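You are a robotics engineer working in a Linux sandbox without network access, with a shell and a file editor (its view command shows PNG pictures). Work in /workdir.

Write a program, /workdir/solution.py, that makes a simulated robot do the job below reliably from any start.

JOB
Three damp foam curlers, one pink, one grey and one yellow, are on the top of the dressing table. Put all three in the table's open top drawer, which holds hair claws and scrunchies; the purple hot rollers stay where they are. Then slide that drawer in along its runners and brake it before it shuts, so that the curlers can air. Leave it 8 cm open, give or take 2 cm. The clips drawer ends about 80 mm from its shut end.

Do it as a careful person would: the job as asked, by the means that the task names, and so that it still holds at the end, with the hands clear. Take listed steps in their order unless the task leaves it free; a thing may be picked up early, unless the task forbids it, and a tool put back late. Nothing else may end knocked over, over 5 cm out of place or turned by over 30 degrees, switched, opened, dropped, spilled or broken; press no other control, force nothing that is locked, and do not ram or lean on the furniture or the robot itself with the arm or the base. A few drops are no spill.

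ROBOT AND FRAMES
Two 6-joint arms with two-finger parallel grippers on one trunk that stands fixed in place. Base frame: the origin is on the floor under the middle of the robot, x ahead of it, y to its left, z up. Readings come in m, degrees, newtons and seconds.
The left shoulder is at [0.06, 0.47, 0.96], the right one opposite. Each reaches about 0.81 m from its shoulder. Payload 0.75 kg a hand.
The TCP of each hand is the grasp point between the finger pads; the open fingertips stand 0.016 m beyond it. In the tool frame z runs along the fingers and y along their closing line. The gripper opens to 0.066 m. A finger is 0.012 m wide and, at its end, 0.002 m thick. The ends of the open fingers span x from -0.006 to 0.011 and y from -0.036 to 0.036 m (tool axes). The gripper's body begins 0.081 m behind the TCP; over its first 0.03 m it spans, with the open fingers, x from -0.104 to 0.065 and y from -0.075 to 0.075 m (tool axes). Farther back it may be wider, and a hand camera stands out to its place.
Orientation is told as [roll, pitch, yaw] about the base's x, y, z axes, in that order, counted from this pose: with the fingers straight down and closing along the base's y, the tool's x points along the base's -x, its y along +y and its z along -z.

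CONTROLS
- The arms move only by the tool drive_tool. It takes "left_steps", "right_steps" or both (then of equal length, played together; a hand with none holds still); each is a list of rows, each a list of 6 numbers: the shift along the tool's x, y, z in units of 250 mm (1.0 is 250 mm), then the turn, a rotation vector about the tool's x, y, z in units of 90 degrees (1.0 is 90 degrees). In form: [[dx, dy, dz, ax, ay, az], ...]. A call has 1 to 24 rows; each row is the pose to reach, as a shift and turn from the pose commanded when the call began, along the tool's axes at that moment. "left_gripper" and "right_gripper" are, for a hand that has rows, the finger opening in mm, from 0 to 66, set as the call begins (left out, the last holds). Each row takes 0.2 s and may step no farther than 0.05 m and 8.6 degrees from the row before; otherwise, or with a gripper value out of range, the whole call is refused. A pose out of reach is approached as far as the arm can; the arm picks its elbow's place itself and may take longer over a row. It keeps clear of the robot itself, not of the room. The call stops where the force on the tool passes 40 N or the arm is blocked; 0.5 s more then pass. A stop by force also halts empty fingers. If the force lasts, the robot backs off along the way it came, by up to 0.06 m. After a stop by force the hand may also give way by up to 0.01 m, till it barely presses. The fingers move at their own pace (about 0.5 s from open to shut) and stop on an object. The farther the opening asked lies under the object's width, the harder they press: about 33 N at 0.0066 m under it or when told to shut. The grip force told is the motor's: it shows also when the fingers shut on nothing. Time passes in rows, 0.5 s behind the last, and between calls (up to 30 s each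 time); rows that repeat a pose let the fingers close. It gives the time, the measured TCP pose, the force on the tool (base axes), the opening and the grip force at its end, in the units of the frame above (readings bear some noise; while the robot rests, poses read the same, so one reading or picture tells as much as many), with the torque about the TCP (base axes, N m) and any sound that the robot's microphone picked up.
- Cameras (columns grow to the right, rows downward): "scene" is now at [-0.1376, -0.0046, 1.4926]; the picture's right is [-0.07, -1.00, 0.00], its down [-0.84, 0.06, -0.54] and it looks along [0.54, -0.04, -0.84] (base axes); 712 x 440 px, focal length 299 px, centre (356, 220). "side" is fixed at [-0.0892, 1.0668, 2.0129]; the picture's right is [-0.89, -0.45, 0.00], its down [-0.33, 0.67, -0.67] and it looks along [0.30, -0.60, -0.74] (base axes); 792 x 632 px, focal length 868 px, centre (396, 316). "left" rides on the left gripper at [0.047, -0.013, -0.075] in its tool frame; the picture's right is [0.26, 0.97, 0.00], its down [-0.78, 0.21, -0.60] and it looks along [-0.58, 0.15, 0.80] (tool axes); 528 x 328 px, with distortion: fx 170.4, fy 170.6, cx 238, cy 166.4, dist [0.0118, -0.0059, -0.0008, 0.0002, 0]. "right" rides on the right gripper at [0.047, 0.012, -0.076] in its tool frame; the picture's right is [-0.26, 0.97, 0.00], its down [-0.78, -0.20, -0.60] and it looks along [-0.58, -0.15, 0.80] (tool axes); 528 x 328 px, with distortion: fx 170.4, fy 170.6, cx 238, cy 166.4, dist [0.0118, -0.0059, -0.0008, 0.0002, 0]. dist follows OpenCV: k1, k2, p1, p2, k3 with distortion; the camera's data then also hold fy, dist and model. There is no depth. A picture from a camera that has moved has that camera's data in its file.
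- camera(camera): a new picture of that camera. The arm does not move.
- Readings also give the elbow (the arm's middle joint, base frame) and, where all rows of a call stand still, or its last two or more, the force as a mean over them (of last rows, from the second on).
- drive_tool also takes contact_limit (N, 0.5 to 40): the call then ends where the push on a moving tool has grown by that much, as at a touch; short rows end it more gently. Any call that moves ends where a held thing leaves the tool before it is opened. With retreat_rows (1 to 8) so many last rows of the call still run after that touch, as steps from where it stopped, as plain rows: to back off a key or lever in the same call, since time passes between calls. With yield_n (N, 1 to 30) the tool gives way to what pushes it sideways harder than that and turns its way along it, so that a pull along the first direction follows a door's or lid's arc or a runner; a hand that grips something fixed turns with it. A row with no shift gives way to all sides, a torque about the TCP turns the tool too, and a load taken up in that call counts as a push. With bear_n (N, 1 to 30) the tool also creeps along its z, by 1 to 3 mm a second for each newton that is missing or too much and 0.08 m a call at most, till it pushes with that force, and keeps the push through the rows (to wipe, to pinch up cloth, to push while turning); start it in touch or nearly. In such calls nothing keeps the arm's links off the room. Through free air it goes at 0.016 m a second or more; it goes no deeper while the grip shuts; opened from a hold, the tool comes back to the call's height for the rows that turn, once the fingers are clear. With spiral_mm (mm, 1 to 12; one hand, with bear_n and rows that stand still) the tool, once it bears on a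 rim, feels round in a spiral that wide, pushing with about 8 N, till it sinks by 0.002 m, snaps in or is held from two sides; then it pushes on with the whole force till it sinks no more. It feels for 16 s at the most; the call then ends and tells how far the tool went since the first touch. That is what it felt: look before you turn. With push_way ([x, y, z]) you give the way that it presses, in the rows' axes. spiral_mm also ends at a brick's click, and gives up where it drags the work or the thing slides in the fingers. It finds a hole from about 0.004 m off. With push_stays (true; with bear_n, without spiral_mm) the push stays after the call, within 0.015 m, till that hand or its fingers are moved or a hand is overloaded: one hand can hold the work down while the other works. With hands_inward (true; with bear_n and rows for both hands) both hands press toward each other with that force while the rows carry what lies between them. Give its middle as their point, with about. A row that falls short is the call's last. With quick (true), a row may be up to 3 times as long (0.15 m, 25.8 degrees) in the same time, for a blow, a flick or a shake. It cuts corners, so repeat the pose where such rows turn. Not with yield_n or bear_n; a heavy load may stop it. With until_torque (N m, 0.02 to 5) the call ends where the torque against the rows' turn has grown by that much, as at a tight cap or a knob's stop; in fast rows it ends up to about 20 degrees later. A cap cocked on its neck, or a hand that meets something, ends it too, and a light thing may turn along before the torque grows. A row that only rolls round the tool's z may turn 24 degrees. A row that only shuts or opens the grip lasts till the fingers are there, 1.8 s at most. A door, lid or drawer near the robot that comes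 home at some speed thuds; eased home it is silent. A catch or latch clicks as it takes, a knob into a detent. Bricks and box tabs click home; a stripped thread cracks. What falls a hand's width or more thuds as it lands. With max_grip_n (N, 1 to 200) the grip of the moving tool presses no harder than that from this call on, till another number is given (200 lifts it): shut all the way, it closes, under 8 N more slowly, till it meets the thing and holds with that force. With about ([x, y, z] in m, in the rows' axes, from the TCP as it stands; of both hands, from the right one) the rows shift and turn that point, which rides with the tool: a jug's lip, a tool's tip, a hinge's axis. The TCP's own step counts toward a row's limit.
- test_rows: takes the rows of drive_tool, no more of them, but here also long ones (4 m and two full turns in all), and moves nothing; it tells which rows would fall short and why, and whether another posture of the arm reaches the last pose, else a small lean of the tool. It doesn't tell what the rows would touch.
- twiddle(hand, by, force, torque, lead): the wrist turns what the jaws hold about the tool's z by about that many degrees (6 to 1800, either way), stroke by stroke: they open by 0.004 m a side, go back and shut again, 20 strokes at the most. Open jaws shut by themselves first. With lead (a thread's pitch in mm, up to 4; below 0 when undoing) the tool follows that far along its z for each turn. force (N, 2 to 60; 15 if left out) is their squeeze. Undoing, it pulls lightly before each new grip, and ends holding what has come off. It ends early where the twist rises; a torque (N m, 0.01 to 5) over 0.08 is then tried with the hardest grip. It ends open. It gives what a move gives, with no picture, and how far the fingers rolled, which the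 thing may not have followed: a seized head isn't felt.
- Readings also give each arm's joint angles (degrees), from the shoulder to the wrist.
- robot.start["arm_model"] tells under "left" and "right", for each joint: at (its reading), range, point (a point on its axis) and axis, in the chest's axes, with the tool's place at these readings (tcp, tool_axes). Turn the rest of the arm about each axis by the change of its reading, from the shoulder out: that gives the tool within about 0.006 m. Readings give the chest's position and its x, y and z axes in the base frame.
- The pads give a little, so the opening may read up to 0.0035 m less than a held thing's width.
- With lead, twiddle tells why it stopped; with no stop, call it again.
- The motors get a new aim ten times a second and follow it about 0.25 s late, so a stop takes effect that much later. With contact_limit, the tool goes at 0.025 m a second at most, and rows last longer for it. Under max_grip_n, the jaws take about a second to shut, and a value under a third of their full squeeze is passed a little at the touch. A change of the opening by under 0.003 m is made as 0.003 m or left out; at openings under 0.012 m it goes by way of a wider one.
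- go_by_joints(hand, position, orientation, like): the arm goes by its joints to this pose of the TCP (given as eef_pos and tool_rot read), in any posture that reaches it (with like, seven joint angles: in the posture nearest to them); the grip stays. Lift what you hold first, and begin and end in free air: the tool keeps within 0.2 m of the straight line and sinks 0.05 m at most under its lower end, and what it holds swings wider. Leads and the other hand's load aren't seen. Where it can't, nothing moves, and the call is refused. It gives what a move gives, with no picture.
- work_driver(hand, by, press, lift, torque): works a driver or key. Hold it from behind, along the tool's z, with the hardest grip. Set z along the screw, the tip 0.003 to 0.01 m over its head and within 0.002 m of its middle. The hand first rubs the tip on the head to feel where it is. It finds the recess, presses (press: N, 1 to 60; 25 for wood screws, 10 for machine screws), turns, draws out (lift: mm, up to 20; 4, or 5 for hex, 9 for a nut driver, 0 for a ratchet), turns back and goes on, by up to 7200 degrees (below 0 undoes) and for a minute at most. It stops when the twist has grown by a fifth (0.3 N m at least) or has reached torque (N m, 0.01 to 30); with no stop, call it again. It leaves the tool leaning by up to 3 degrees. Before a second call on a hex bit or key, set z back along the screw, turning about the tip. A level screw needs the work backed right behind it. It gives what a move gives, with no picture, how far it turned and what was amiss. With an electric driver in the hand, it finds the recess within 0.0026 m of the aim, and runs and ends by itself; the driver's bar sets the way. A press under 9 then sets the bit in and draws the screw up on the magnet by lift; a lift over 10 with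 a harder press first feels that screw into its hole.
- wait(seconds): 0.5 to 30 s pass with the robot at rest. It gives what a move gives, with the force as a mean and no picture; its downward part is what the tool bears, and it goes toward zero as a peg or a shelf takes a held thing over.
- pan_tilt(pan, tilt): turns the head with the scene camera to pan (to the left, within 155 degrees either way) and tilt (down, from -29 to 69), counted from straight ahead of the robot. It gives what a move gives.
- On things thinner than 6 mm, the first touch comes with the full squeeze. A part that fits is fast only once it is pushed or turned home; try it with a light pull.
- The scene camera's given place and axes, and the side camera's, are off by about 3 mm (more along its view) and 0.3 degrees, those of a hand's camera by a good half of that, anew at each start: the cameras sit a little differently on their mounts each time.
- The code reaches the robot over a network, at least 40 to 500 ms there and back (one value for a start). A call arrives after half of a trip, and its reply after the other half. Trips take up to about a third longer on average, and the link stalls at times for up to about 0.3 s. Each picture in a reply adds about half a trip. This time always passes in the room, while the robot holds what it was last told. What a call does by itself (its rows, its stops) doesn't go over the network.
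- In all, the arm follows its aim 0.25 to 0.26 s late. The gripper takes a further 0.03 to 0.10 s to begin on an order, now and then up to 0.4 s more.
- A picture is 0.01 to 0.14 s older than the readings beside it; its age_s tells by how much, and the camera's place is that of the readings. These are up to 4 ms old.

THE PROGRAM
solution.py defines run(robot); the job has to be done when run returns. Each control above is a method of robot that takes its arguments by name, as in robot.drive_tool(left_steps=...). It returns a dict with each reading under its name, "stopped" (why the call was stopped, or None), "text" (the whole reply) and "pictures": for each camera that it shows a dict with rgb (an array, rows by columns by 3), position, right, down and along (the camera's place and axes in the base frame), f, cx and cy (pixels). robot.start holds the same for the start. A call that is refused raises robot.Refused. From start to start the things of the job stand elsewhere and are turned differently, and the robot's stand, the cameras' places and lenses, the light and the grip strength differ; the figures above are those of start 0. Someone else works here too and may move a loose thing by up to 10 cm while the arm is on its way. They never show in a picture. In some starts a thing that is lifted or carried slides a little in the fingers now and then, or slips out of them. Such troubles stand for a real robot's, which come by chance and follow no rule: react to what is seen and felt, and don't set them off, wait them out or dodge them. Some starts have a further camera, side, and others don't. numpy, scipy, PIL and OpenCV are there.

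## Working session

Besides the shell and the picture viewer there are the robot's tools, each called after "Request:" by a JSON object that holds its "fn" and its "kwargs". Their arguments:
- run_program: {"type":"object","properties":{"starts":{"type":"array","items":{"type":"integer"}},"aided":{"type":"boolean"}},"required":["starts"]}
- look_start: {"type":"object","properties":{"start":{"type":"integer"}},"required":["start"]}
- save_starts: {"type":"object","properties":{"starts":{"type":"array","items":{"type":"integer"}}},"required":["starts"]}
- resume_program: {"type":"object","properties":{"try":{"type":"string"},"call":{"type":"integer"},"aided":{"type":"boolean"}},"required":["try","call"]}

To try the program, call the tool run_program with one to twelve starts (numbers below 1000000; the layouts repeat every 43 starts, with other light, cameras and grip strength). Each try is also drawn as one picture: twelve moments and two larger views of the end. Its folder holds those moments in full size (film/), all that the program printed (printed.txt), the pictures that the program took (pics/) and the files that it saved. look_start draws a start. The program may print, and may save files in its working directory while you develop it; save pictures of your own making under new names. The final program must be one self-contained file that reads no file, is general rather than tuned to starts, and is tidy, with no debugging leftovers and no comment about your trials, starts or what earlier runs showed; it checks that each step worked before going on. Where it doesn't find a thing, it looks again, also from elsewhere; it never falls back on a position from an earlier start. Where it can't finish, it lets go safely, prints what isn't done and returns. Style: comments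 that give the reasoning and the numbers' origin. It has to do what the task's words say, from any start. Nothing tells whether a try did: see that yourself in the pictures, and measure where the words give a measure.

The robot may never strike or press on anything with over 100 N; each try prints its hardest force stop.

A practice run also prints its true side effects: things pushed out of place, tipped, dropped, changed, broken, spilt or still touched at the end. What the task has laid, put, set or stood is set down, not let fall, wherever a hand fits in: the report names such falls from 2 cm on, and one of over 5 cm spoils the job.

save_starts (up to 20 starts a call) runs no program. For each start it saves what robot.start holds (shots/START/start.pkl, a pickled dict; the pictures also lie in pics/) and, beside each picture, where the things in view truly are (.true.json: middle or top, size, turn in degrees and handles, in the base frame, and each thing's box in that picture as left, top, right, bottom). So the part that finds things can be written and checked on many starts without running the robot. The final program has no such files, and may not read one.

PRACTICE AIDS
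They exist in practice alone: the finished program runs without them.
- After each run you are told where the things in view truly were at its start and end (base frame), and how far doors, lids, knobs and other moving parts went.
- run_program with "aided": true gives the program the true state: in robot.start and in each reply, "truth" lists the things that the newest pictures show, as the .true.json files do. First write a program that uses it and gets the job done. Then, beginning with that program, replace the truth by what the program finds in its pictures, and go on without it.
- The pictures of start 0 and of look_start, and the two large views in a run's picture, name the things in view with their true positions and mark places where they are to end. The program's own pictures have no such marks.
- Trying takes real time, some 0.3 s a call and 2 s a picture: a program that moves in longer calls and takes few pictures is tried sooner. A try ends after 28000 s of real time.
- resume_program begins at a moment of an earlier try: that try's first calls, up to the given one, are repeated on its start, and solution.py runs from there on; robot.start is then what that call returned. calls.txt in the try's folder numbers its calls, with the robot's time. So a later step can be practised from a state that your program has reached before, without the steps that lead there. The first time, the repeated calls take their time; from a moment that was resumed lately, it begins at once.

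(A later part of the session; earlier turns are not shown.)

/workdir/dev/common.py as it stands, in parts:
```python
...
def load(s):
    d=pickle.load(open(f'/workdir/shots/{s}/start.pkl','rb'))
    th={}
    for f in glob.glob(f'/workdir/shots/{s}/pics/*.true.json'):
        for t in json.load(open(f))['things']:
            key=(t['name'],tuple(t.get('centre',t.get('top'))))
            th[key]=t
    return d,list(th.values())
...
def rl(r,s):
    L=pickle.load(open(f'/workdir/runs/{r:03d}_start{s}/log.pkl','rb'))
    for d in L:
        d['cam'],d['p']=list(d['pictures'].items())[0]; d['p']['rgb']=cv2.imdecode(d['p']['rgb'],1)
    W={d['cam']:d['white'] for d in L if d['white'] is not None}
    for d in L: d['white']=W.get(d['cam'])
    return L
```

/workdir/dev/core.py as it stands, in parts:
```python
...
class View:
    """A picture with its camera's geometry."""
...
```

View /workdir/runs/016_start77/film.png

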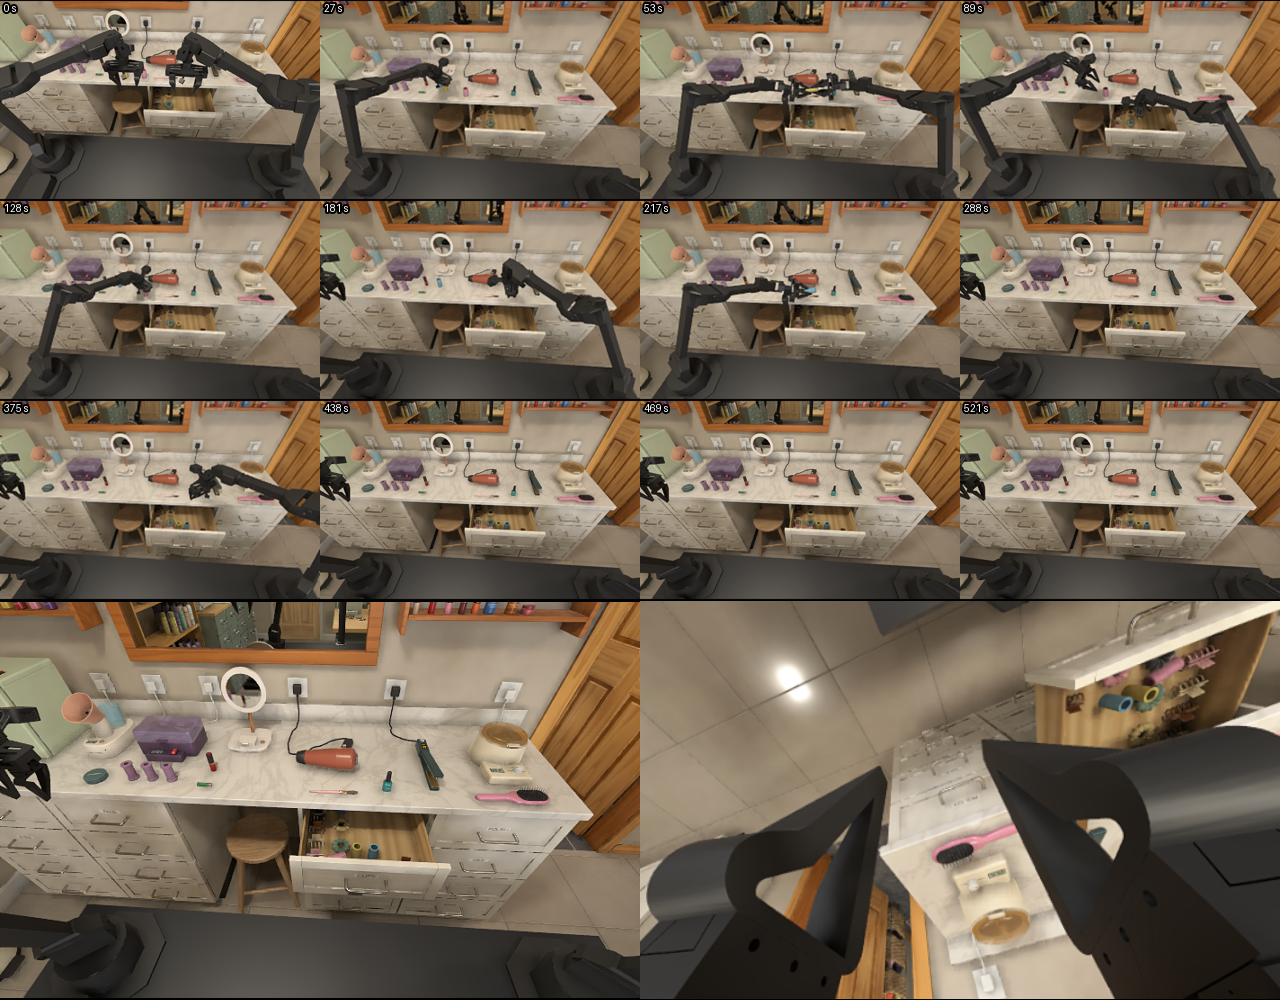

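```bash
cd /workdir/runs/016_start77 && sed -n 58,175p trace.txt | cut -c1-200
```

```text
58.8 l fingers (0.066,) 0.0655 0.0209 0.1 
60.4 l take_from<hand_over at [-91 162 977] err [-0.5  1.3  3. ] 0deg F [ 15 -10  -5] op 0.0655 q [28 30 92 94 58 59] 
63.9 l hand_over<deliver at [ -89  271 1051] err [-0.1 -1.2 -2.3] 1deg F [10 -4 -4] op 0.0655 q [ 15  17  98  84  70 -22] 
67.8 l hand_over<deliver at [ -90  273 1047] err [ 3.7 -0.7 -0.4] 1deg F [ 7 -3 -2] op 0.0655 q [ 23  15  80  38  70 -74] 
     plan_berth right [-69.3  33.  710.2] tilt 0 score 53.4 
72.4 r bring_over_drawer<line_up at [-93  26 999] err [-0.6  1.7 20.2] 2deg F [12 12  0] op 0.0197 q [ 47  39  43  -9  90 -42] 
  [pic 11 right] 
     find_near yellow [-94.2  20.7 987.8] tilt 10 m 0.89 tool [ 5.7  2.8 11.9] [-2.1  2.1] vs true [-0.4 11.6 -2.2] tilt 172 
     plan_berth right [-69.3  39.6 710.8] tilt 0 score 53.8 
73.9 r stow<deliver at [-70  42 947] err [ -3.3  -4.9 -27. ] 2deg F [2 3 6] op 0.0197 q [ 47  42  47  -9  78 -42] 
75.8 r stow<deliver at [-69  39 842] err [-0.1 -0.1  0.5] 0deg F [2 4 5] op 0.0197 q [ 47  48  57 -10  66 -39] 
77.2 r lower<stow at [-68  39 819] err [ 0.5 -1.   0.8] 0deg F [2 4 5] op 0.0197 q [ 46  49  58 -10  63 -39] 
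78.6 r lower<stow at [-68  39 798] err [ 0.1 -1.3 -0. ] 0deg F [2 4 6] op 0.0197 q [ 46  51  58 -10  60 -38] 
79.9 r lower<stow at [-70  37 777] err [ 2.   0.7 -0.7] 1deg F [-15 -16   8] op 0.0197 q [ 46  53  59 -11  59 -38] 
81.3 r lower<stow at [-64  46 775] err [ -6.6  -9.5 -17.8] 3deg F [-6 -2 19] op 0.0197 q [ 47  54  58 -12  56 -35] 
83.8 r stow<deliver at [-73  33 867] err [ 5.6 15.5 50.7] 5deg F [ 0  0 -2] op 0.0197 q [ 46  49  50  -9  76 -43] 
84.8 r stow<deliver at [-78  40 927] err [-0.7 -4.5 -6.2] 1deg F [20 21  0] op 0.0197 q [ 47  42  51  -9  77 -41] 
86.6 r stow<deliver at [-79  42 869] err [ -2.6  -8.1 -24.8] 2deg F [2 2 6] op 0.0197 q [ 47  43  60 -10  65 -38] 
88.0 r lower<stow at [-82  38 844] err [1.  1.3 2.3] 0deg F [ -9 -10   3] op 0.0197 q [ 47  45  60 -10  64 -38] 
89.3 r lower<stow at [-80  40 825] err [-1.  -1.4 -2.6] 0deg F [3 1 5] op 0.0197 q [ 47  47  61 -10  62 -38] 
90.7 r lower<stow at [-82  39 805] err [-0.1  0.7 -0.2] 0deg F [2 2 5] op 0.0197 q [ 47  49  62 -11  59 -37] 
92.0 r lower<stow at [-81  39 785] err [-0.3  0.5  0.7] 0deg F [2 3 5] op 0.0197 q [ 47  51  62 -11  57 -37] 
93.4 r lower<stow at [-81  40 765] err [-0.7  0.  -0.1] 0deg F [3 3 5] op 0.0197 q [ 47  53  63 -11  55 -36] 
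94.8 r lower<stow at [-81  38 744] err [1.  0.4 0.5] 0deg F [0 1 6] op 0.0197 q [ 47  55  63 -12  53 -36] 
96.1 r lower<stow at [-83  36 719] err [3.3 2.8 3.6] 1deg F [-14 -15   7] op 0.0197 q [ 47  58  62 -12  52 -35] 
97.3 r lower<stow at [-78  42 710] err [-3.  -3.3 -3.9] 1deg F [ 0 -1  5] op 0.0197 q [ 47  59  61 -12  49 -35] 
98.1 r lower<stow at [-78  42 709] err [-3.2 -3.1 -2.9] 1deg F [ -9 -11   8] op 0.0197 q [ 47  59  61 -12  49 -35] 
99.1 r fingers (0.05,) 0.0655 0.0497 0.0 
TRUE right [-78.8  37.3 697. ] [  3.1 -13.3  -0. ] 169 [11.1 -9.3 -1. ] 180
101.4 r stow<deliver at [-85  34 744] err [ 4.8 10.3 24.4] 2deg F [ 11  12 -10] op 0.0497 q [ 47  55  62 -11  56 -36] 
103.9 r stow<deliver at [-83  38 918] err [1.3 2.1 0.7] 1deg F [ 0  0 -8] op 0.0497 q [ 48  42  53  -9  76 -40] 
107.7 l park<survey at [-292  704 1128] err [ 4.6 -1.6  1.5] 3deg F [ -6  -6 -11] op 0.0655 q [-35 -22  99   2 102 -35] 
112.2 r park<survey at [-298 -500 1126] err [ 3.6 -6.4  3.5] 3deg F [ -6   6 -10] op 0.0497 q [-37 -21  98   3 102 -37] 
  [pic 12 scene] 
     find_table (array([ 551.9, -104.4]), 0.3, 0.2128) 
     find_resting pink [ 56.7 252.9 890.9] tilt 0 m 0.97 
     find_resting grey [148.7 456.8 891.1] tilt 0 m 0.93 
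     plan_grasp left pink pitch 30 swing 0 open 0.066 score 30.0 
     plan_grasp left grey pitch 35 swing 30 open 0.066 score 26.5 
     plan_grasp None 
     plan_grasp None 
118.1 l approach<pick at [  19  281 1012] err [6.5 5.5 4.8] 1deg F [-17  11  -4] op 0.0655 q [30 27 64  0 59  0] 
118.8 l approach<pick at [ 23 272 991] err [-7.3  0.  -4.4] 1deg F [ 4 -1  7] op 0.0655 q [30 28 67  0 53  0] 
  [pic 13 left] 
     find_resting pink [ 44.9 252.9 882.8] tilt 1 m 0.80 tool [ 30.4  -6.4 108.2] [32.2 -0.2] 
     find_resting grey [125.2 457.3 888. ] tilt 2 m 0.98 tool [ 58.7 210.3  86. ] [32.5 -0.7] 
120.8 l close_in<pick at [ 23 265 944] err [0.3 0.3 0.9] 0deg F [ 3 -1  5] op 0.0655 q [31 31 71  0 46  0] 
  [pic 14 left] 
     find_near pink [ 45.8 252.  884.1] tilt 3 m 0.75 tool [ 7.5 -0.5 65.4] [33.   0.6] 
122.1 l close_in<pick at [ 35 257 910] err [ 6.2 -0.2  3. ] 1deg F [-16  12   0] op 0.0655 q [31 36 68  0 45  0] 
  [pic 15 left] 
     find_near pink [ 45.4 251.3 886.4] tilt 4 m 0.81 tool [ 1.9 -0.4 26.8] [33.6 -0.3] 
123.2 l close_in<pick at [ 49 248 901] err [-1.9  0.   1.2] 0deg F [-21  12   0] op 0.0655 q [31 40 63  0 45  0] 
  [pic 16 left] 
     find_near pink [ 45.3 250.9 886.4] tilt 3 m 0.77 tool [11.7 -0.5 10.5] [33.   0.5] 
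127.9 l fingers (0,) 0.0209 0.0497 8.2 
129.5 l pick<stow_curlers at [ 42 250 947] err [15.1 -1.6 22.9] 3deg F [-2  0 -8] op 0.0197 q [31 38 57  0 56  0] 
130.7 l pick<stow_curlers at [   7  274 1029] err [-4.7  0.1 -8.6] 1deg F [ 19 -12   4] op 0.0197 q [31 24 66  0 57  0] 
     plan_berth left [-71.3  82.3 713.5] tilt 25 score -22.4 
     plan_berth right [-69.3 -13.  712.5] tilt 0 score 49.8 
132.4 l bring_over_drawer<hand_over at [   4  181 1035] err [ -6.1   1.3 -15.5] 1deg F [-16  14  -4] op 0.0197 q [38 30 60  0 48  0] 
134.7 l bring_over_drawer<hand_over at [-87 101 999] err [ 1.7  3.8 -0.8] 1deg F [-19  16  -5] op 0.0197 q [ 40  37  54  32  63 -57] 
138.5 l hand_over<deliver at [-89  96 981] err [-1.8 17.5  7.8] 2deg F [ 17 -11  -4] op 0.0197 q [ 35  36  79  91  53 -21] 
141.8 l hand_over<deliver at [ -91   99 1000] err [0.7 0.5 0.6] 0deg F [12 -8 -6] op 0.0197 q [35 34 81 93 52 67] 
142.8 r fingers (0.066,) 0.0197 0.0658 0.1 
146.7 r take_from<hand_over at [ -94  -31 1048] err [ 4.8 -7.1 -0.1] 1deg F [-14  -6   0] op 0.0658 q [ 20  17  93  74  65 -13] 
  [pic 17 right] 
     find_near pink [-75.5 111.2 998.7] tilt 75 m 0.92 tool [-20.1   7.2 151.3] [-13.5   6.2] 
148.2 r take_from<hand_over at [ -91   16 1022] err [-4.9 -2.7  5.5] 0deg F [8 4 1] op 0.0658 q [ 28  17 102  97  46 -30] 
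  [pic 18 right] 
     find_near None 
149.3 r close_in<take_from at [ -92   43 1022] err [ 2.6  4.9 -4.3] 1deg F [-12  -9   1] op 0.0658 q [ 32  19  99  99  43 -31] 
  [pic 19 right] 
     find_near pink [ -73.1  103.4 1000. ] tilt 68 m 0.86 tool [-4.5 -5.9 66.1] [-15.9  -8.6] 
150.6 r close_in<take_from at [ -83   73 1010] err [ 1.3 -0.1 -0.2] 0deg F [-12  -9   0] op 0.0658 q [ 34  24  94 100  41 -30] 
  [pic 20 right] 
     find_near pink [ -66.1  108.5 1000.2] tilt 68 m 0.83 tool [-9.  -0.4 39.8] [-21.4 -10. ] 
151.7 r close_in<take_from at [ -70   96 1006] err [-1.3  0.7 -0.8] 0deg F [-13 -11   1] op 0.0658 q [ 36  29  87  98  39 -26] 
  [pic 21 right] 
     find_near pink [ -67.8  102.6 1000.4] tilt 66 m 0.82 tool [-1.3 -4.4  7.8] [-23.4 -12.8] 
158.8 r fingers (0,) 0.0202 0.0242 8.7 
161.1 l fingers (0.0237,) 0.0252 0.024 3.3 
162.4 l fingers (0.0287,) 0.0295 0.024 0.6 
   SOUND heard: thud
163.4 l fingers (0.066,) 0.0643 0.024 0.1 
165.1 l take_from<hand_over at [-85 169 985] err [ 3.5 -7.1 -6.2] 2deg F [12 -8 -2] op 0.0655 q [27 30 92 94 59 59] 
168.7 l hand_over<deliver at [ -89  270 1046] err [-0.7  3.3 -0.1] 1deg F [16 -6 -3] op 0.0655 q [ 15  17  98  84  70 -23] 
172.4 l hand_over<deliver at [ -91  272 1045] err [ 4.9 -1.6  1.4] 1deg F [ 4 -1 -4] op 0.0655 q [ 23  15  80  38  71 -74] 
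     plan_berth right [-70.1 -18.4 704.7] tilt -15 score 48.3 
177.4 r bring_over_drawer<line_up at [-108  -14 1011] err [-3.5 -1.7  8.1] 1deg F [18 19  5] op 0.0 q [ 49  38  44 -19 101 -42] 
181.2 l park<survey at [-292  705 1130] err [ 4.7 -0.7 -0. ] 3deg F [ -6  -5 -11] op 0.0655 q [-35 -22  99   2 102 -35] 
185.3 r park<survey at [-297 -499 1129] err [ 2.4 -5.3  0.4] 2deg F [ -6   5 -10] op 0.0 q [-36 -21  98   2 102 -36] 
  [pic 22 scene] 
     find_table (array([ 551.9, -104.7]), 0.3, 0.2128) 
     find_resting pink 0.86 None 
     find_resting grey [148.6 457.2 891.1] tilt 0 m 0.92 
     plan_grasp left grey pitch 35 swing 30 open 0.066 score 26.5 
     plan_grasp None 
190.6 l approach<pick at [ 101  443 1013] err [2.7 3.  6.3] 1deg F [-22   8  -7] op 0.0655 q [ 19  33  56 -23  64  43] 
191.6 l approach<pick at [102 440 984] err [-3.7 -0.2 -3.4] 1deg F [ 5 -2  6] op 0.0655 q [ 19  33  62 -25  58  48] 
  [pic 23 left] 
     find_resting grey [137.7 455.2 889.1] tilt 1 m 0.98 tool [ 24.6   1.4 100. ] [35.8  0.5] 
193.1 l close_in<pick at [110 440 950] err [ 0.2 -4.4 -1.4] 0deg F [ 4 -2  6] op 0.0655 q [ 19  36  64 -26  53  49] 
  [pic 24 left] 
     find_near grey [137.7 454.5 889.2] tilt 1 m 0.98 tool [10.3  4.3 67.5] [35.8  0.5] 
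194.4 l close_in<pick at [124 452 914] err [5.8 2.8 3. ] 1deg F [-21   6   0] op 0.0655 q [ 17  40  62 -25  51  48] 
  [pic 25 left] 
     find_near grey [138.7 453.2 888.7] tilt 1 m 0.98 tool [ 3.8 -4.5 29. ] [35.1 -0. ] 
195.6 l close_in<pick at [143 453 904] err [-2.3 -1.   0.8] 0deg F [-25   7  -2] op 0.0655 q [ 16  45  56 -25  51  47] 
  [pic 26 left] 
     find_near grey [138.1 451.9 889.1] tilt 0 m 0.98 tool [13.1  0.1  9.6] [35.2  0.6] 
196.6 l close_in<pick at [142 455 901] err [-1.   1.9  4. ] 0deg F [11 -3  3] op 0.0655 q [ 16  45  57 -26  51  48] 
  [pic 27 left] 
     find_near grey [138.  452.3 889.1] tilt 0 m 0.98 tool [11.1 -1.4  7.5] [35.1  0.3] 
201.3 l fingers (0,) 0.0211 0.0 8.0 
202.8 l pick<stow_curlers at [131 453 947] err [14.5  1.7 19.1] 2deg F [ 0  1 -8] op 0.0199 q [ 17  41  53 -23  59  44] 
204.0 l pick<stow_curlers at [  91  436 1028] err [-4.9 -2.3 -7. ] 1deg F [23 -8  4] op 0.0199 q [ 20  30  60 -24  62  46] 
     plan_berth left [-72.2  72.7 708.5] tilt 30 score -55.6 
```

```bash
cd /workdir/dev && cat pv.py common.py; python3 pv.py 016:77:13,14,16,17,18,19,20,21,39
```

```text
# pv.py run:start:pic,pic ... -> montage with foam masks outlined
import sys
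from common import *; from core import *; from mont import mont
ims=[];lab=[]
for a in sys.argv[1:]:
    r,s,ks=a.split(':'); L=rl(int(r),int(s))
    for k in map(int,ks.split(',')):
        d=L[k]; v=View(d['p'],d['white']); im=d['p']['rgb'].copy()
        for col,c in zip(HUES,((255,0,0),(0,0,255),(0,255,0))):
            for p in patches(v,col): cv2.drawContours(im,cv2.findContours(np.uint8(p),1,2)[0],-1,c,1)
        if d['cam']=='scene': im=im[60:388,100:628]
        ims.append(im); lab.append(f'{s}:{k} {d["cam"]}')
mont(ims,2 if len(ims)<5 else 3,'v/a.png',lab)
import pickle, json, glob, os, numpy as np
def load(s):
    d=pickle.load(open(f'/workdir/shots/{s}/start.pkl','rb'))
    th={}
    for f in glob.glob(f'/workdir/shots/{s}/pics/*.true.json'):
        for t in json.load(open(f))['things']:
            key=(t['name'],tuple(t.get('centre',t.get('top'))))
            th[key]=t
    return d,list(th.values())
def starts():
    return sorted(int(x) for x in os.listdir('/workdir/shots'))
def frame(th):
    """origin: handle at start (z=0); u: into table; v: left"""
    h=[t for t in th if t['name']=='clips drawer' and 'handles' in t][0]
    tp=[t for t in th if t['name']=='clips drawer' and 'top' in t][0]
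    o=np.array(h['handles'][0]); u=np.array(tp['top'])-o; u[2]=0; u/=np.linalg.norm(u); o[2]=0
    return o,np.array([u,[-u[1],u[0],0],[0,0,1]])
import cv2
def proj(p,P):
    P=np.asarray(P,float); d=P-p['position']
    z=d@p['along']; x=d@p['right']/z; y=d@p['down']/z
    if 'dist' in p:
        k1,k2,p1,p2,k3=p['dist']; r=x*x+y*y; g=1+k1*r+k2*r*r+k3*r**3
        x,y=x*g+2*p1*x*y+p2*(r+2*x*x), y*g+p1*(r+2*y*y)+2*p2*x*y
    return np.stack([p['cx']+p['f']*x,p['cy']+p.get('fy',p['f'])*y],-1)
def samp(im,uv):
    return cv2.remap(im,uv[...,0].astype('f4'),uv[...,1].astype('f4'),cv2.INTER_LINEAR)
def runlog(r):
    f=glob.glob(f'/workdir/runs/{int(r):03d}_*/log.pkl')[0]; L=pickle.load(open(f,'rb'))
    for d in L:
        d['cam'],d['p']=list(d['pictures'].items())[0]
        if d['p']['rgb'].ndim<3: d['p']['rgb']=cv2.imdecode(d['p']['rgb'],1)
    return L
def rl(r,s):
    L=pickle.load(open(f'/workdir/runs/{r:03d}_start{s}/log.pkl','rb'))
    for d in L:
        d['cam'],d['p']=list(d['pictures'].items())[0]; d['p']['rgb']=cv2.imdecode(d['p']['rgb'],1)
    W={d['cam']:d['white'] for d in L if d['white'] is not None}
    for d in L: d['white']=W.get(d['cam'])
    return L
```

View /workdir/dev/v/a.png

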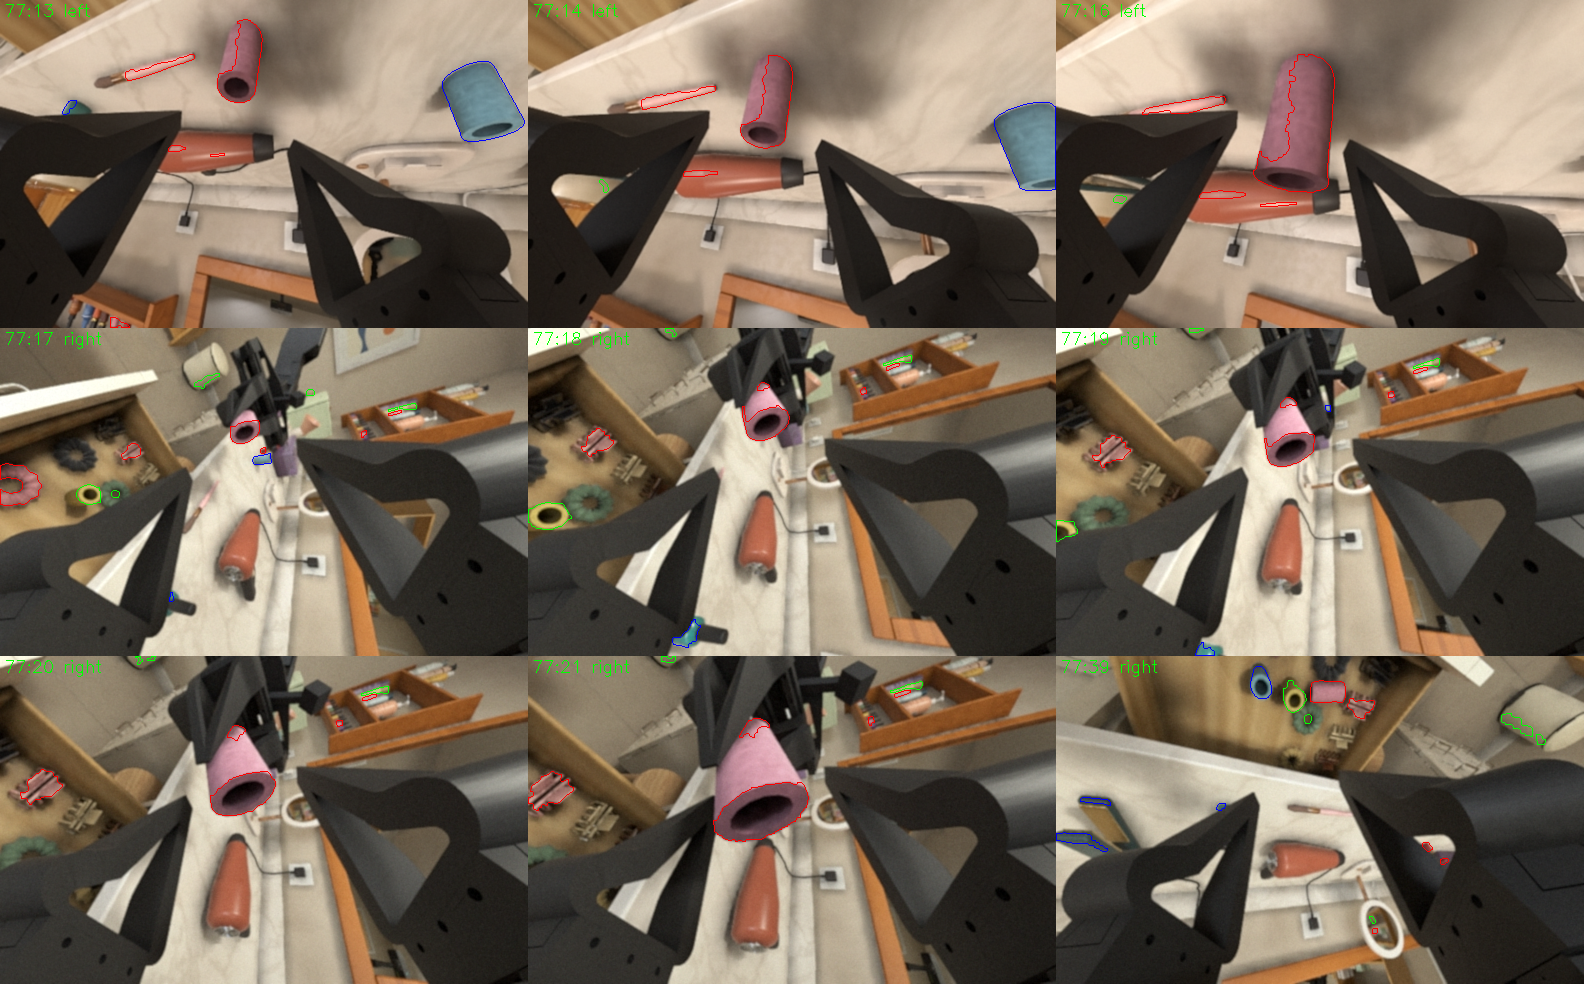

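```bash
cd /workdir/dev && cat > h1.py <<'E'
from common import *; from core import *
L=rl(16,77)
def show(k,pts):
    d=L[k]; v=View(d['p'],d['white']); print(k,d['cam'],d['white'])
    for x,y in pts: print('  ',x,y,v.rgb[y,x].round(),round(float(v.hue[y,x])),round(float(v.saturation[y,x]),2),round(float(v.value[y,x]),2))
show(16,[(215,130),(222,130),(230,130),(245,130),(260,130),(270,130)])
show(21,[(205,100),(220,100),(235,100),(250,110),(230,180)])
show(17,[(285,130),(287,120)])
E
python3 h1.py; cd ../runs; cat 016_start69/printed.txt; grep -n -B3 -A3 "None" 016_start69/trace.txt | grep -v plan_grasp | cut -c1-170 | head -90
```

```text
16 left [222.87129 201.2235  177.76134]
   215 130 [160. 109. 120.] 316 0.25 0.72
   222 130 [169. 113. 126.] 315 0.26 0.76
   230 130 [167. 111. 122.] 319 0.27 0.75
   245 130 [152.  99. 108.] 323 0.28 0.68
   260 130 [132.  86.  90.] 330 0.28 0.59
   270 130 [98. 62. 62.] 342 0.3 0.44
21 right [229.27823 219.23813 196.1739 ]
   205 100 [192. 142. 156.] 313 0.23 0.84
   220 100 [212. 155. 170.] 316 0.23 0.92
   235 100 [225. 169. 183.] 314 0.21 0.98
   250 110 [226. 169. 182.] 317 0.22 0.98
   230 180 [100.  70.  78.] 321 0.27 0.44
17 right [229.27823 219.23813 196.1739 ]
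   285 130 [120. 103. 115.] 266 0.2 0.59
   287 120 [136. 122. 134.] 259 0.19 0.68
Trying again: the yellow curler is not before the right hand.
Done: the curlers are in the drawer, 78 mm open.
16-15.3 l approach<pick at [  20  390 1017] err [ 7.3 -1.8 -1.1] 1deg F [-13   6  -3] op 0.066 q [24 17 79 -1 54  0] 
17-16.5 l approach<pick at [ 31 387 989] err [-6.  -0.9 -2.8] 1deg F [ 1 -2  5] op 0.066 q [24 19 82  0 47  0] 
18-  [pic 2 left] 
--
85-     find_resting yellow [104.3 517.8 891. ] tilt 0 m 0.93 vs true [9.1 4.  0. ] tilt 0 
90-112.3 l approach<pick at [ 113  385 1013] err [5.7 3.7 3.3] 1deg F [-19   8  -4] op 0.0655 q [21 30 62  0 47  0] 
91-113.5 l approach<pick at [117 381 980] err [-5.9  1.3 -2.1] 0deg F [2 0 6] op 0.0655 q [22 32 67  0 40  0] 
92-  [pic 13 left] 
93-     find_resting grey [166.  357.  895.9] tilt 2 m 0.97 tool [13.7 -7.3 99.6] [42.2 -0.3] vs true [ 6.8 -3.7  4.9] tilt 0 
94:     find_resting yellow 0.86 None 
95-115.3 l close_in<pick at [131 367 946] err [ 6.8 -1.2  3.1] 1deg F [-17   7   0] op 0.0655 q [22 37 63  0 39  0] 
96-  [pic 14 left] 
97-     find_near grey [164.9 359.  895.2] tilt 2 m 0.98 tool [ 5.7  3.  61.8] [41.1 -0.8] vs true [ 5.8 -1.6  4.2] tilt 0 
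--
156-     find_table (array([ 512.3, -143.1]), -2.8, 0.2105) 
157-     find_resting yellow [104.2 517.7 891. ] tilt 0 m 0.93 
160-207.1 l approach<pick at [  63  490 1016] err [1.2 3.4 3.5] 1deg F [-16   8  -4] op 0.0658 q [ 23  26  67 -31  69  64] 
161-208.3 l approach<pick at [ 67 486 984] err [-3.6 -1.9 -2.8] 0deg F [0 0 4] op 0.0658 q [ 23  28  71 -32  64  69] 
162-  [pic 24 left] 
--
182-235.8 r fingers (0.066,) 0.0205 0.0658 0.0 
183-239.8 r take_from<hand_over at [ -80  -32 1050] err [-0.2 -6.4 -3.3] 1deg F [-13  -5  -1] op 0.0658 q [ 17  10 101  72  66 -14] 
184-  [pic 28 right] 
185:     find_near None 
186-241.1 r take_from<hand_over at [ -81   -8 1048] err [-0.6  0.4 -0.2] 0deg F [-13  -6  -1] op 0.0658 q [ 20  11 100  74  63 -14] 
187-  [pic 29 right] 
188:     find_near None 
189-242.9 r close_in<take_from at [ -82   24 1033] err [-0.9  0.2  0.5] 0deg F [-14  -8   0] op 0.0658 q [ 24  14  99  76  59 -15] 
190-  [pic 30 right] 
191-     find_near yellow [-101.4  108.8  982.1] tilt 51 m 0.75 tool [ 14.7 -14.1  99. ] [ -7.9 -15.8] 
--
194-246.9 r take_from<hand_over at [ -77   -3 1038] err [-4.8 -6.7  8.4] 0deg F [14  7 -2] op 0.0658 q [ 21  13 100  74  62 -15] 
195-248.1 r take_from<hand_over at [ -81  -27 1055] err [ 0.2 -0.  -0.4] 0deg F [16  7 -1] op 0.0658 q [ 17  10 101  73  66 -14] 
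196-  [pic 31 right] 
197:     find_near None 
198-249.5 r take_from<hand_over at [ -86  -13 1056] err [ 4.9  6.  -7.3] 1deg F [-10  -5  -1] op 0.0658 q [ 20   9 101  74  64 -14] 
199-  [pic 32 right] 
200:     find_near None 
201-251.3 r close_in<take_from at [ -83   23 1034] err [-0.1  0.6 -0.4] 1deg F [-12  -7  -1] op 0.0658 q [ 24  14  99  75  58 -14] 
202-  [pic 33 right] 
203-     find_near yellow [-100.6  115.1  978. ] tilt 52 m 0.76 tool [ 13.  -14.9 107.5] [ -7.6 -15.3] 
--
206-255.4 r take_from<hand_over at [ -77   -4 1037] err [-4.4 -7.7  7.6] 1deg F [15  7 -1] op 0.0658 q [ 20  13 100  74  62 -15] 
207-256.4 r take_from<hand_over at [ -80  -26 1056] err [-0.8  1.1 -0.3] 0deg F [14  6  0] op 0.0658 q [ 17  10 101  73  66 -14] 
208-  [pic 34 right] 
209:     find_near None 
210-257.7 r take_from<hand_over at [ -84  -13 1056] err [ 2.8  6.4 -7.4] 1deg F [6 0 3] op 0.0658 q [ 20  10 101  74  64 -14] 
211-  [pic 35 right] 
212:     find_near None 
213-259.7 r close_in<take_from at [ -86   22 1033] err [ 2.4 -0.8 -0.8] 0deg F [-13  -7   0] op 0.0658 q [ 24  14 100  76  59 -16] 
214-  [pic 36 right] 
215:     find_near None 
216-261.7 l fingers (0,) 0.0205 0.0658 8.5 
217-262.6 r fingers (0.066,) 0.0205 0.0658 0.0 
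218-263.7 r take_from<hand_over at [ -78   -2 1037] err [-3.7 -7.2  9.2] 1deg F [14  7 -2] op 0.0658 q [ 21  13 100  74  62 -14] 
--
237-     find_table (array([ 512.4, -143.1]), -2.8, 0.2106) 
238-     find_resting yellow [ 64.9 330.4 890.9] tilt 0 m 0.97 
241-306.2 l approach<pick at [  23  356 1012] err [8.5 5.3 4.1] 2deg F [-14   7  -2] op 0.0504 q [27 21 74  0 55  0] 
242-307.2 l approach<pick at [ 30 347 989] err [-6.7  0.3 -2.6] 1deg F [1 0 5] op 0.0504 q [28 22 77  0 49  0] 
243-  [pic 38 left] 
--
266-     find_near yellow [-104.7   79.1 1000.3] tilt 63 m 0.81 tool [ 15.2  -1.1 121.8] [-5.9 -5.6] 
267-338.6 r take_from<hand_over at [-101  -10 1041] err [-6.5 -4.   5.9] 1deg F [16  4 -1] op 0.0658 q [ 23   5 108  73  54 -13] 
268-  [pic 43 right] 
269:     find_near None 
270-340.1 r close_in<take_from at [-112   14 1038] err [ 5.4  5.1 -6.1] 1deg F [-10  -8   0] op 0.0658 q [ 28   5 109  75  49 -14] 
271-  [pic 44 right] 
272-     find_near yellow [-100.2   98.4  995.4] tilt 72 m 0.83 tool [-6.4 -1.  94.9] [-3.3  8.4] 
--
281-     find_near yellow [-101.9   85.9  998.4] tilt 79 m 0.92 tool [4.8 4.4 0.7] [ 5.7 16. ] 
282-347.5 r close_in<take_from at [-101   23 1020] err [-0.9 -4.9  3.4] 1deg F [13  8 -1] op 0.0658 q [ 28   9 106  76  49 -15] 
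283-  [pic 48 right] 
284:     find_near None 
285-349.4 l fingers (0,) 0.02 0.0658 8.1 
286-350.4 r fingers (0.066,) 0.02 0.0658 0.2 
287-351.5 r take_from<hand_over at [-106  -14 1048] err [-1.9  1.2 -1.3] 1deg F [12  7 -1] op 0.0658 q [ 23   3 110  73  54 -14] 
--
390-     find_opening 0.1447 
391-466.0 r slide_drawer<do at [-129   -2  809] err [ 7.2  1.2 -6.9] 1deg F [-18  -4   4] op 0.0 q [ 56  28 108 -47  36  97] 
392-  [pic 72 scene] [0.1271]
393:     find_opening None 
394-468.4 r slide_drawer<do at [-104    0  808] err [-1.1  2.8 -0.8] 1deg F [-20  -8   3] op 0.0 q [ 56  30 108 -65  36 111] 
395-  [pic 73 scene] 
396-     find_opening 0.098 
```

```bash
cd /workdir/dev && python3 pv.py 016:69:13,24,28,30,43,44,46,47,48; sed -n 285,330p ../runs/016_start69/trace.txt | cut -c1-170
```

```text
349.4 l fingers (0,) 0.02 0.0658 8.1 
350.4 r fingers (0.066,) 0.02 0.0658 0.2 
351.5 r take_from<hand_over at [-106  -14 1048] err [-1.9  1.2 -1.3] 1deg F [12  7 -1] op 0.0658 q [ 23   3 110  73  54 -14] 
352.7 r take_from<hand_over at [ -87  -31 1056] err [ 6.8  6.5 -5. ] 1deg F [-13  -3  -1] op 0.0658 q [ 17   9 105  77  66 -19] 
  [pic 49 right] 
     find_near yellow [-102.3  111.6  989.1] tilt 71 m 0.78 tool [  8.1 -15.1 158. ] [-5.7  1. ] 
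354.2 r take_from<hand_over at [-101   12 1029] err [-5.1  6.5 -2.5] 1deg F [2 0 5] op 0.0658 q [ 25   9 111  89  54 -28] 
  [pic 50 right] 
     find_near yellow [-99.  118.  990.4] tilt 79 m 0.82 tool [  3.4  -4.1 112.4] [-6.2  6.2] 
356.0 r close_in<take_from at [-106   51 1005] err [ 4.  -5.5  0.3] 1deg F [-10  -8   1] op 0.0658 q [ 30  14 109  93  49 -29] 
  [pic 51 right] 
     find_near yellow [-99.6 103.9 999.2] tilt 86 m 0.86 tool [-3.6 11.1 52.3] [-6.4 14.1] 
357.5 r close_in<take_from at [-100   71 1006] err [-0.2 -0.6  0.3] 0deg F [-11  -9   1] op 0.0658 q [ 32  16 105  93  47 -29] 
  [pic 52 right] 
     find_near yellow [-100.9   99.6  995. ] tilt 77 m 0.87 tool [ 1.9 -1.4 30.4] [-1.9  5.2] 
359.1 r close_in<take_from at [-98  85 997] err [-1.2 -0.5  0.3] 0deg F [-12  -8   1] op 0.0658 q [ 34  19 103  94  46 -29] 
  [pic 53 right] 
     find_near yellow [-102.1   93.1  996.5] tilt 77 m 0.89 tool [3.6 1.2 7. ] [0.7 6.1] 
360.5 r close_in<take_from at [-99  83 994] err [-1.2 -3.3  5.7] 0deg F [8 7 0] op 0.0658 q [ 34  19 103  95  46 -30] 
  [pic 54 right] 
     find_near yellow [-102.8   86.   998.4] tilt 78 m 0.87 tool [3.7 4.2 0.9] [5.9 7.2] 
362.7 r close_in<take_from at [-102   21 1012] err [-0.3 -5.5  3.2] 1deg F [12  8 -3] op 0.0658 q [ 26  11 111  91  52 -29] 
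  [pic 55 right] 
     find_near yellow [-101.7  102.7  994.6] tilt 76 m 0.81 tool [ 4.1  9.2 82.7] [1.  4.8] 
364.6 r close_in<take_from at [-105   64 1015] err [ 3.3  8.6 -9.2] 1deg F [-11  -8   0] op 0.0658 q [ 32  14 106  93  48 -29] 
  [pic 56 right] 
     find_near yellow [-98.5 102.6 993.5] tilt 76 m 0.84 tool [-4.5 -8.9 43.6] [-3.   4.4] 
366.4 r close_in<take_from at [-97  88 997] err [-0.3  0.3 -0.3] 0deg F [-10 -10   0] op 0.0658 q [ 34  19 102  95  46 -30] 
  [pic 57 right] 
     find_near yellow [-103.3   84.7  998.4] tilt 78 m 0.93 tool [ 5.5 -0.  -4.6] [5.4 6.9] 
367.9 r close_in<take_from at [-97  76 988] err [ -2.4 -10.5  10. ] 1deg F [12 10 -4] op 0.0658 q [ 33  19 104  95  47 -30] 
  [pic 58 right] 
     find_near yellow [-103.9   86.7  999.2] tilt 78 m 0.90 tool [ 6.5 13.5  5.3] [4.9 7.5] 
369.8 l fingers (0,) 0.02 0.0658 9.0 
370.8 r fingers (0.066,) 0.02 0.0658 0.1 
372.1 r take_from<hand_over at [-105   13 1025] err [-0.8  2.7 -0.8] 1deg F [14  8 -2] op 0.0658 q [ 25   9 112  89  54 -28] 
373.2 r take_from<hand_over at [ -86  -31 1056] err [ 4.9  5.9 -5.3] 1deg F [-11  -3  -4] op 0.0658 q [ 16   9 105  78  67 -19] 
  [pic 59 right] 
     find_near yellow [-105.1   87.2  998.6] tilt 64 m 0.82 tool [ 13.5 -14.7 132.2] [-6.1 -7.1] 
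374.9 r take_from<hand_over at [-104   -6 1039] err [-5.3 -5.1  2.1] 1deg F [15  5 -1] op 0.0658 q [ 24   5 109  75  53 -15] 
  [pic 60 right] 
     find_near yellow [-102.2  102.   996.6] tilt 73 m 0.77 tool [  4.    9.2 116.3] [-5.7  9. ] 
376.8 r close_in<take_from at [-111   36 1031] err [ 4.7  4.8 -6. ] 1deg F [-11  -9  -1] op 0.0658 q [ 30   8 107  76  46 -14] 
  [pic 61 right] 
     find_near yellow [-98.4  99.5 993.7] tilt 74 m 0.86 tool [-6.8 -6.1 74.1] [-2.2  9.8] 
378.6 r close_in<take_from at [-100   67 1007] err [ 0.8  0.5 -0.5] 0deg F [-10 -10   0] op 0.0658 q [ 33  15 102  79  43 -16] 
```

View /workdir/dev/v/a.png

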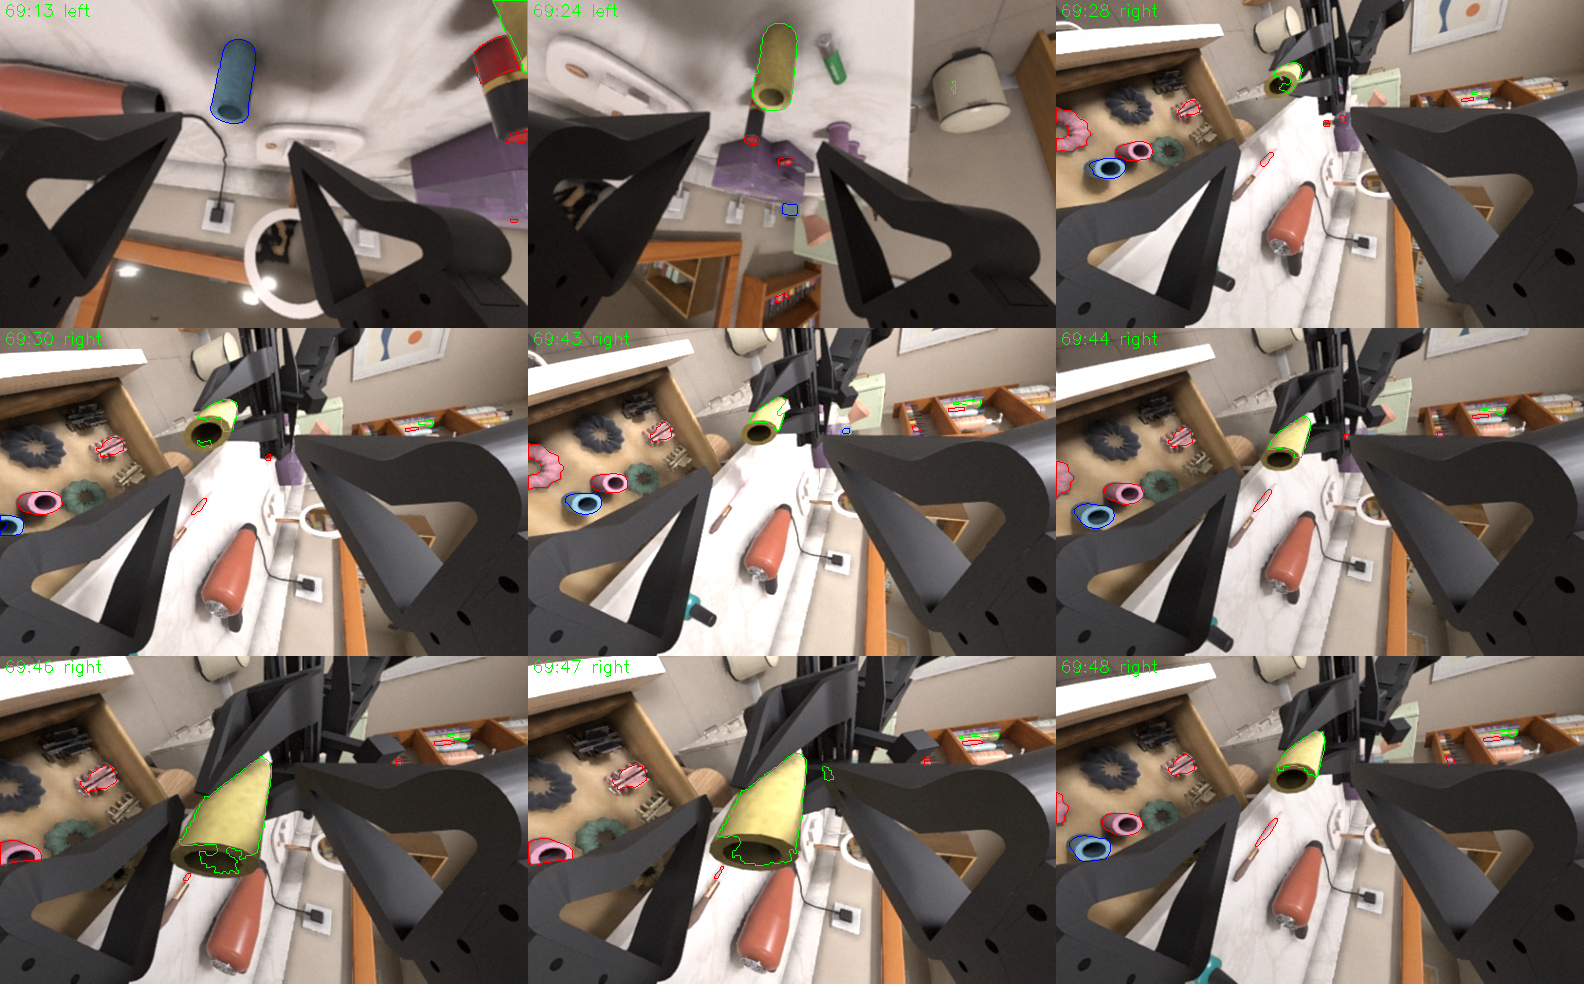

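```bash
cd /workdir/dev && nproc && free -g | head -2 && ls -d ../runs/*/ | wc -l && cat t7.py | head -40 && python3 - <<'E'
from common import *
import glob,re
for f in sorted(glob.glob('/workdir/runs/*/log.pkl')):
    L=pickle.load(open(f,'rb'))
    print(f.split('/')[-2],len(L),sum('guess' in d for d in L),end=' | ')
E
```

```text
2
               total        used        free      shared  buff/cache   available
Mem:               3           0           3           0           0           3
53
from common import *
import core
from core import *
class R: pass
np.set_printoptions(precision=2,suppress=True,linewidth=220)
V=[]
for s in starts():
    d,th=load(s); r=R(); r.start=d; j=Job(r); v=View(d['pictures']['scene']); j.table=t=find_table(v); w=v.marble_white(t); v.balance(w); V.append((s,j,v,th))
s,j,v,th=V[20]
c=find_resting(v,'pink',TOP_Z,j.on_top,j.HEAD_SLACK); x,y=np.int32(v.project(c.centre))
for par in [(0,0,0)]:
    core.PALE,core.SAT,core.VAL=par; M={c:[] for c in HUES}; ly=[]
    for s,j,v,th in V:
        for col in HUES:
            c=find_resting(v,col,TOP_Z,j.on_top,j.HEAD_SLACK)
            if c:
                if c.upright: M[col].append(c.match)
                else: ly.append((s,col[0]))
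    print(par,{k:(len(m),np.percentile(m,[10,50])) for k,m in M.items()},ly)
003_start0 1 0 | 004_start0 74 0 | 005_start0 46 25 | 007_start1 13 10 | 007_start14 13 10 | 007_start21 32 12 | 007_start3 48 28 | 008_start14 4 0 | 009_start0 49 28 | 009_start1 47 18 | 009_start14 48 27 | 009_start19 46 27 | 009_start21 31 12 | 009_start39 42 18 | 010_start14 2 0 | 011_start14 17 0 | 012_start10 35 14 | 012_start11 28 21 | 012_start15 49 27 | 012_start22 44 27 | 012_start27 48 29 | 012_start30 32 12 | 012_start31 39 22 | 012_start7 53 28 | 013_start11 1 0 | 013_start14 1 0 | 014_start11 57 30 | 014_start12 47 20 | 014_start23 81 58 | 014_start33 42 18 | 014_start4 65 46 | 014_start9 74 54 | 015_start45 12 6 | 015_start47 52 28 | 015_start48 48 28 | 015_start49 50 28 | 015_start51 44 27 | 015_start54 44 27 | 015_start56 49 27 | 015_start59 39 22 | 015_start60 49 27 | 015_start61 53 29 | 015_start68 50 28 | 015_start75 40 17 | 016_start45 40 22 | 016_start63 41 22 | 016_start67 48 23 | 016_start69 77 57 | 016_start71 55 23 | 016_start72 44 27 | 016_start77 88 27 | 016_start78 39 22 | 
```

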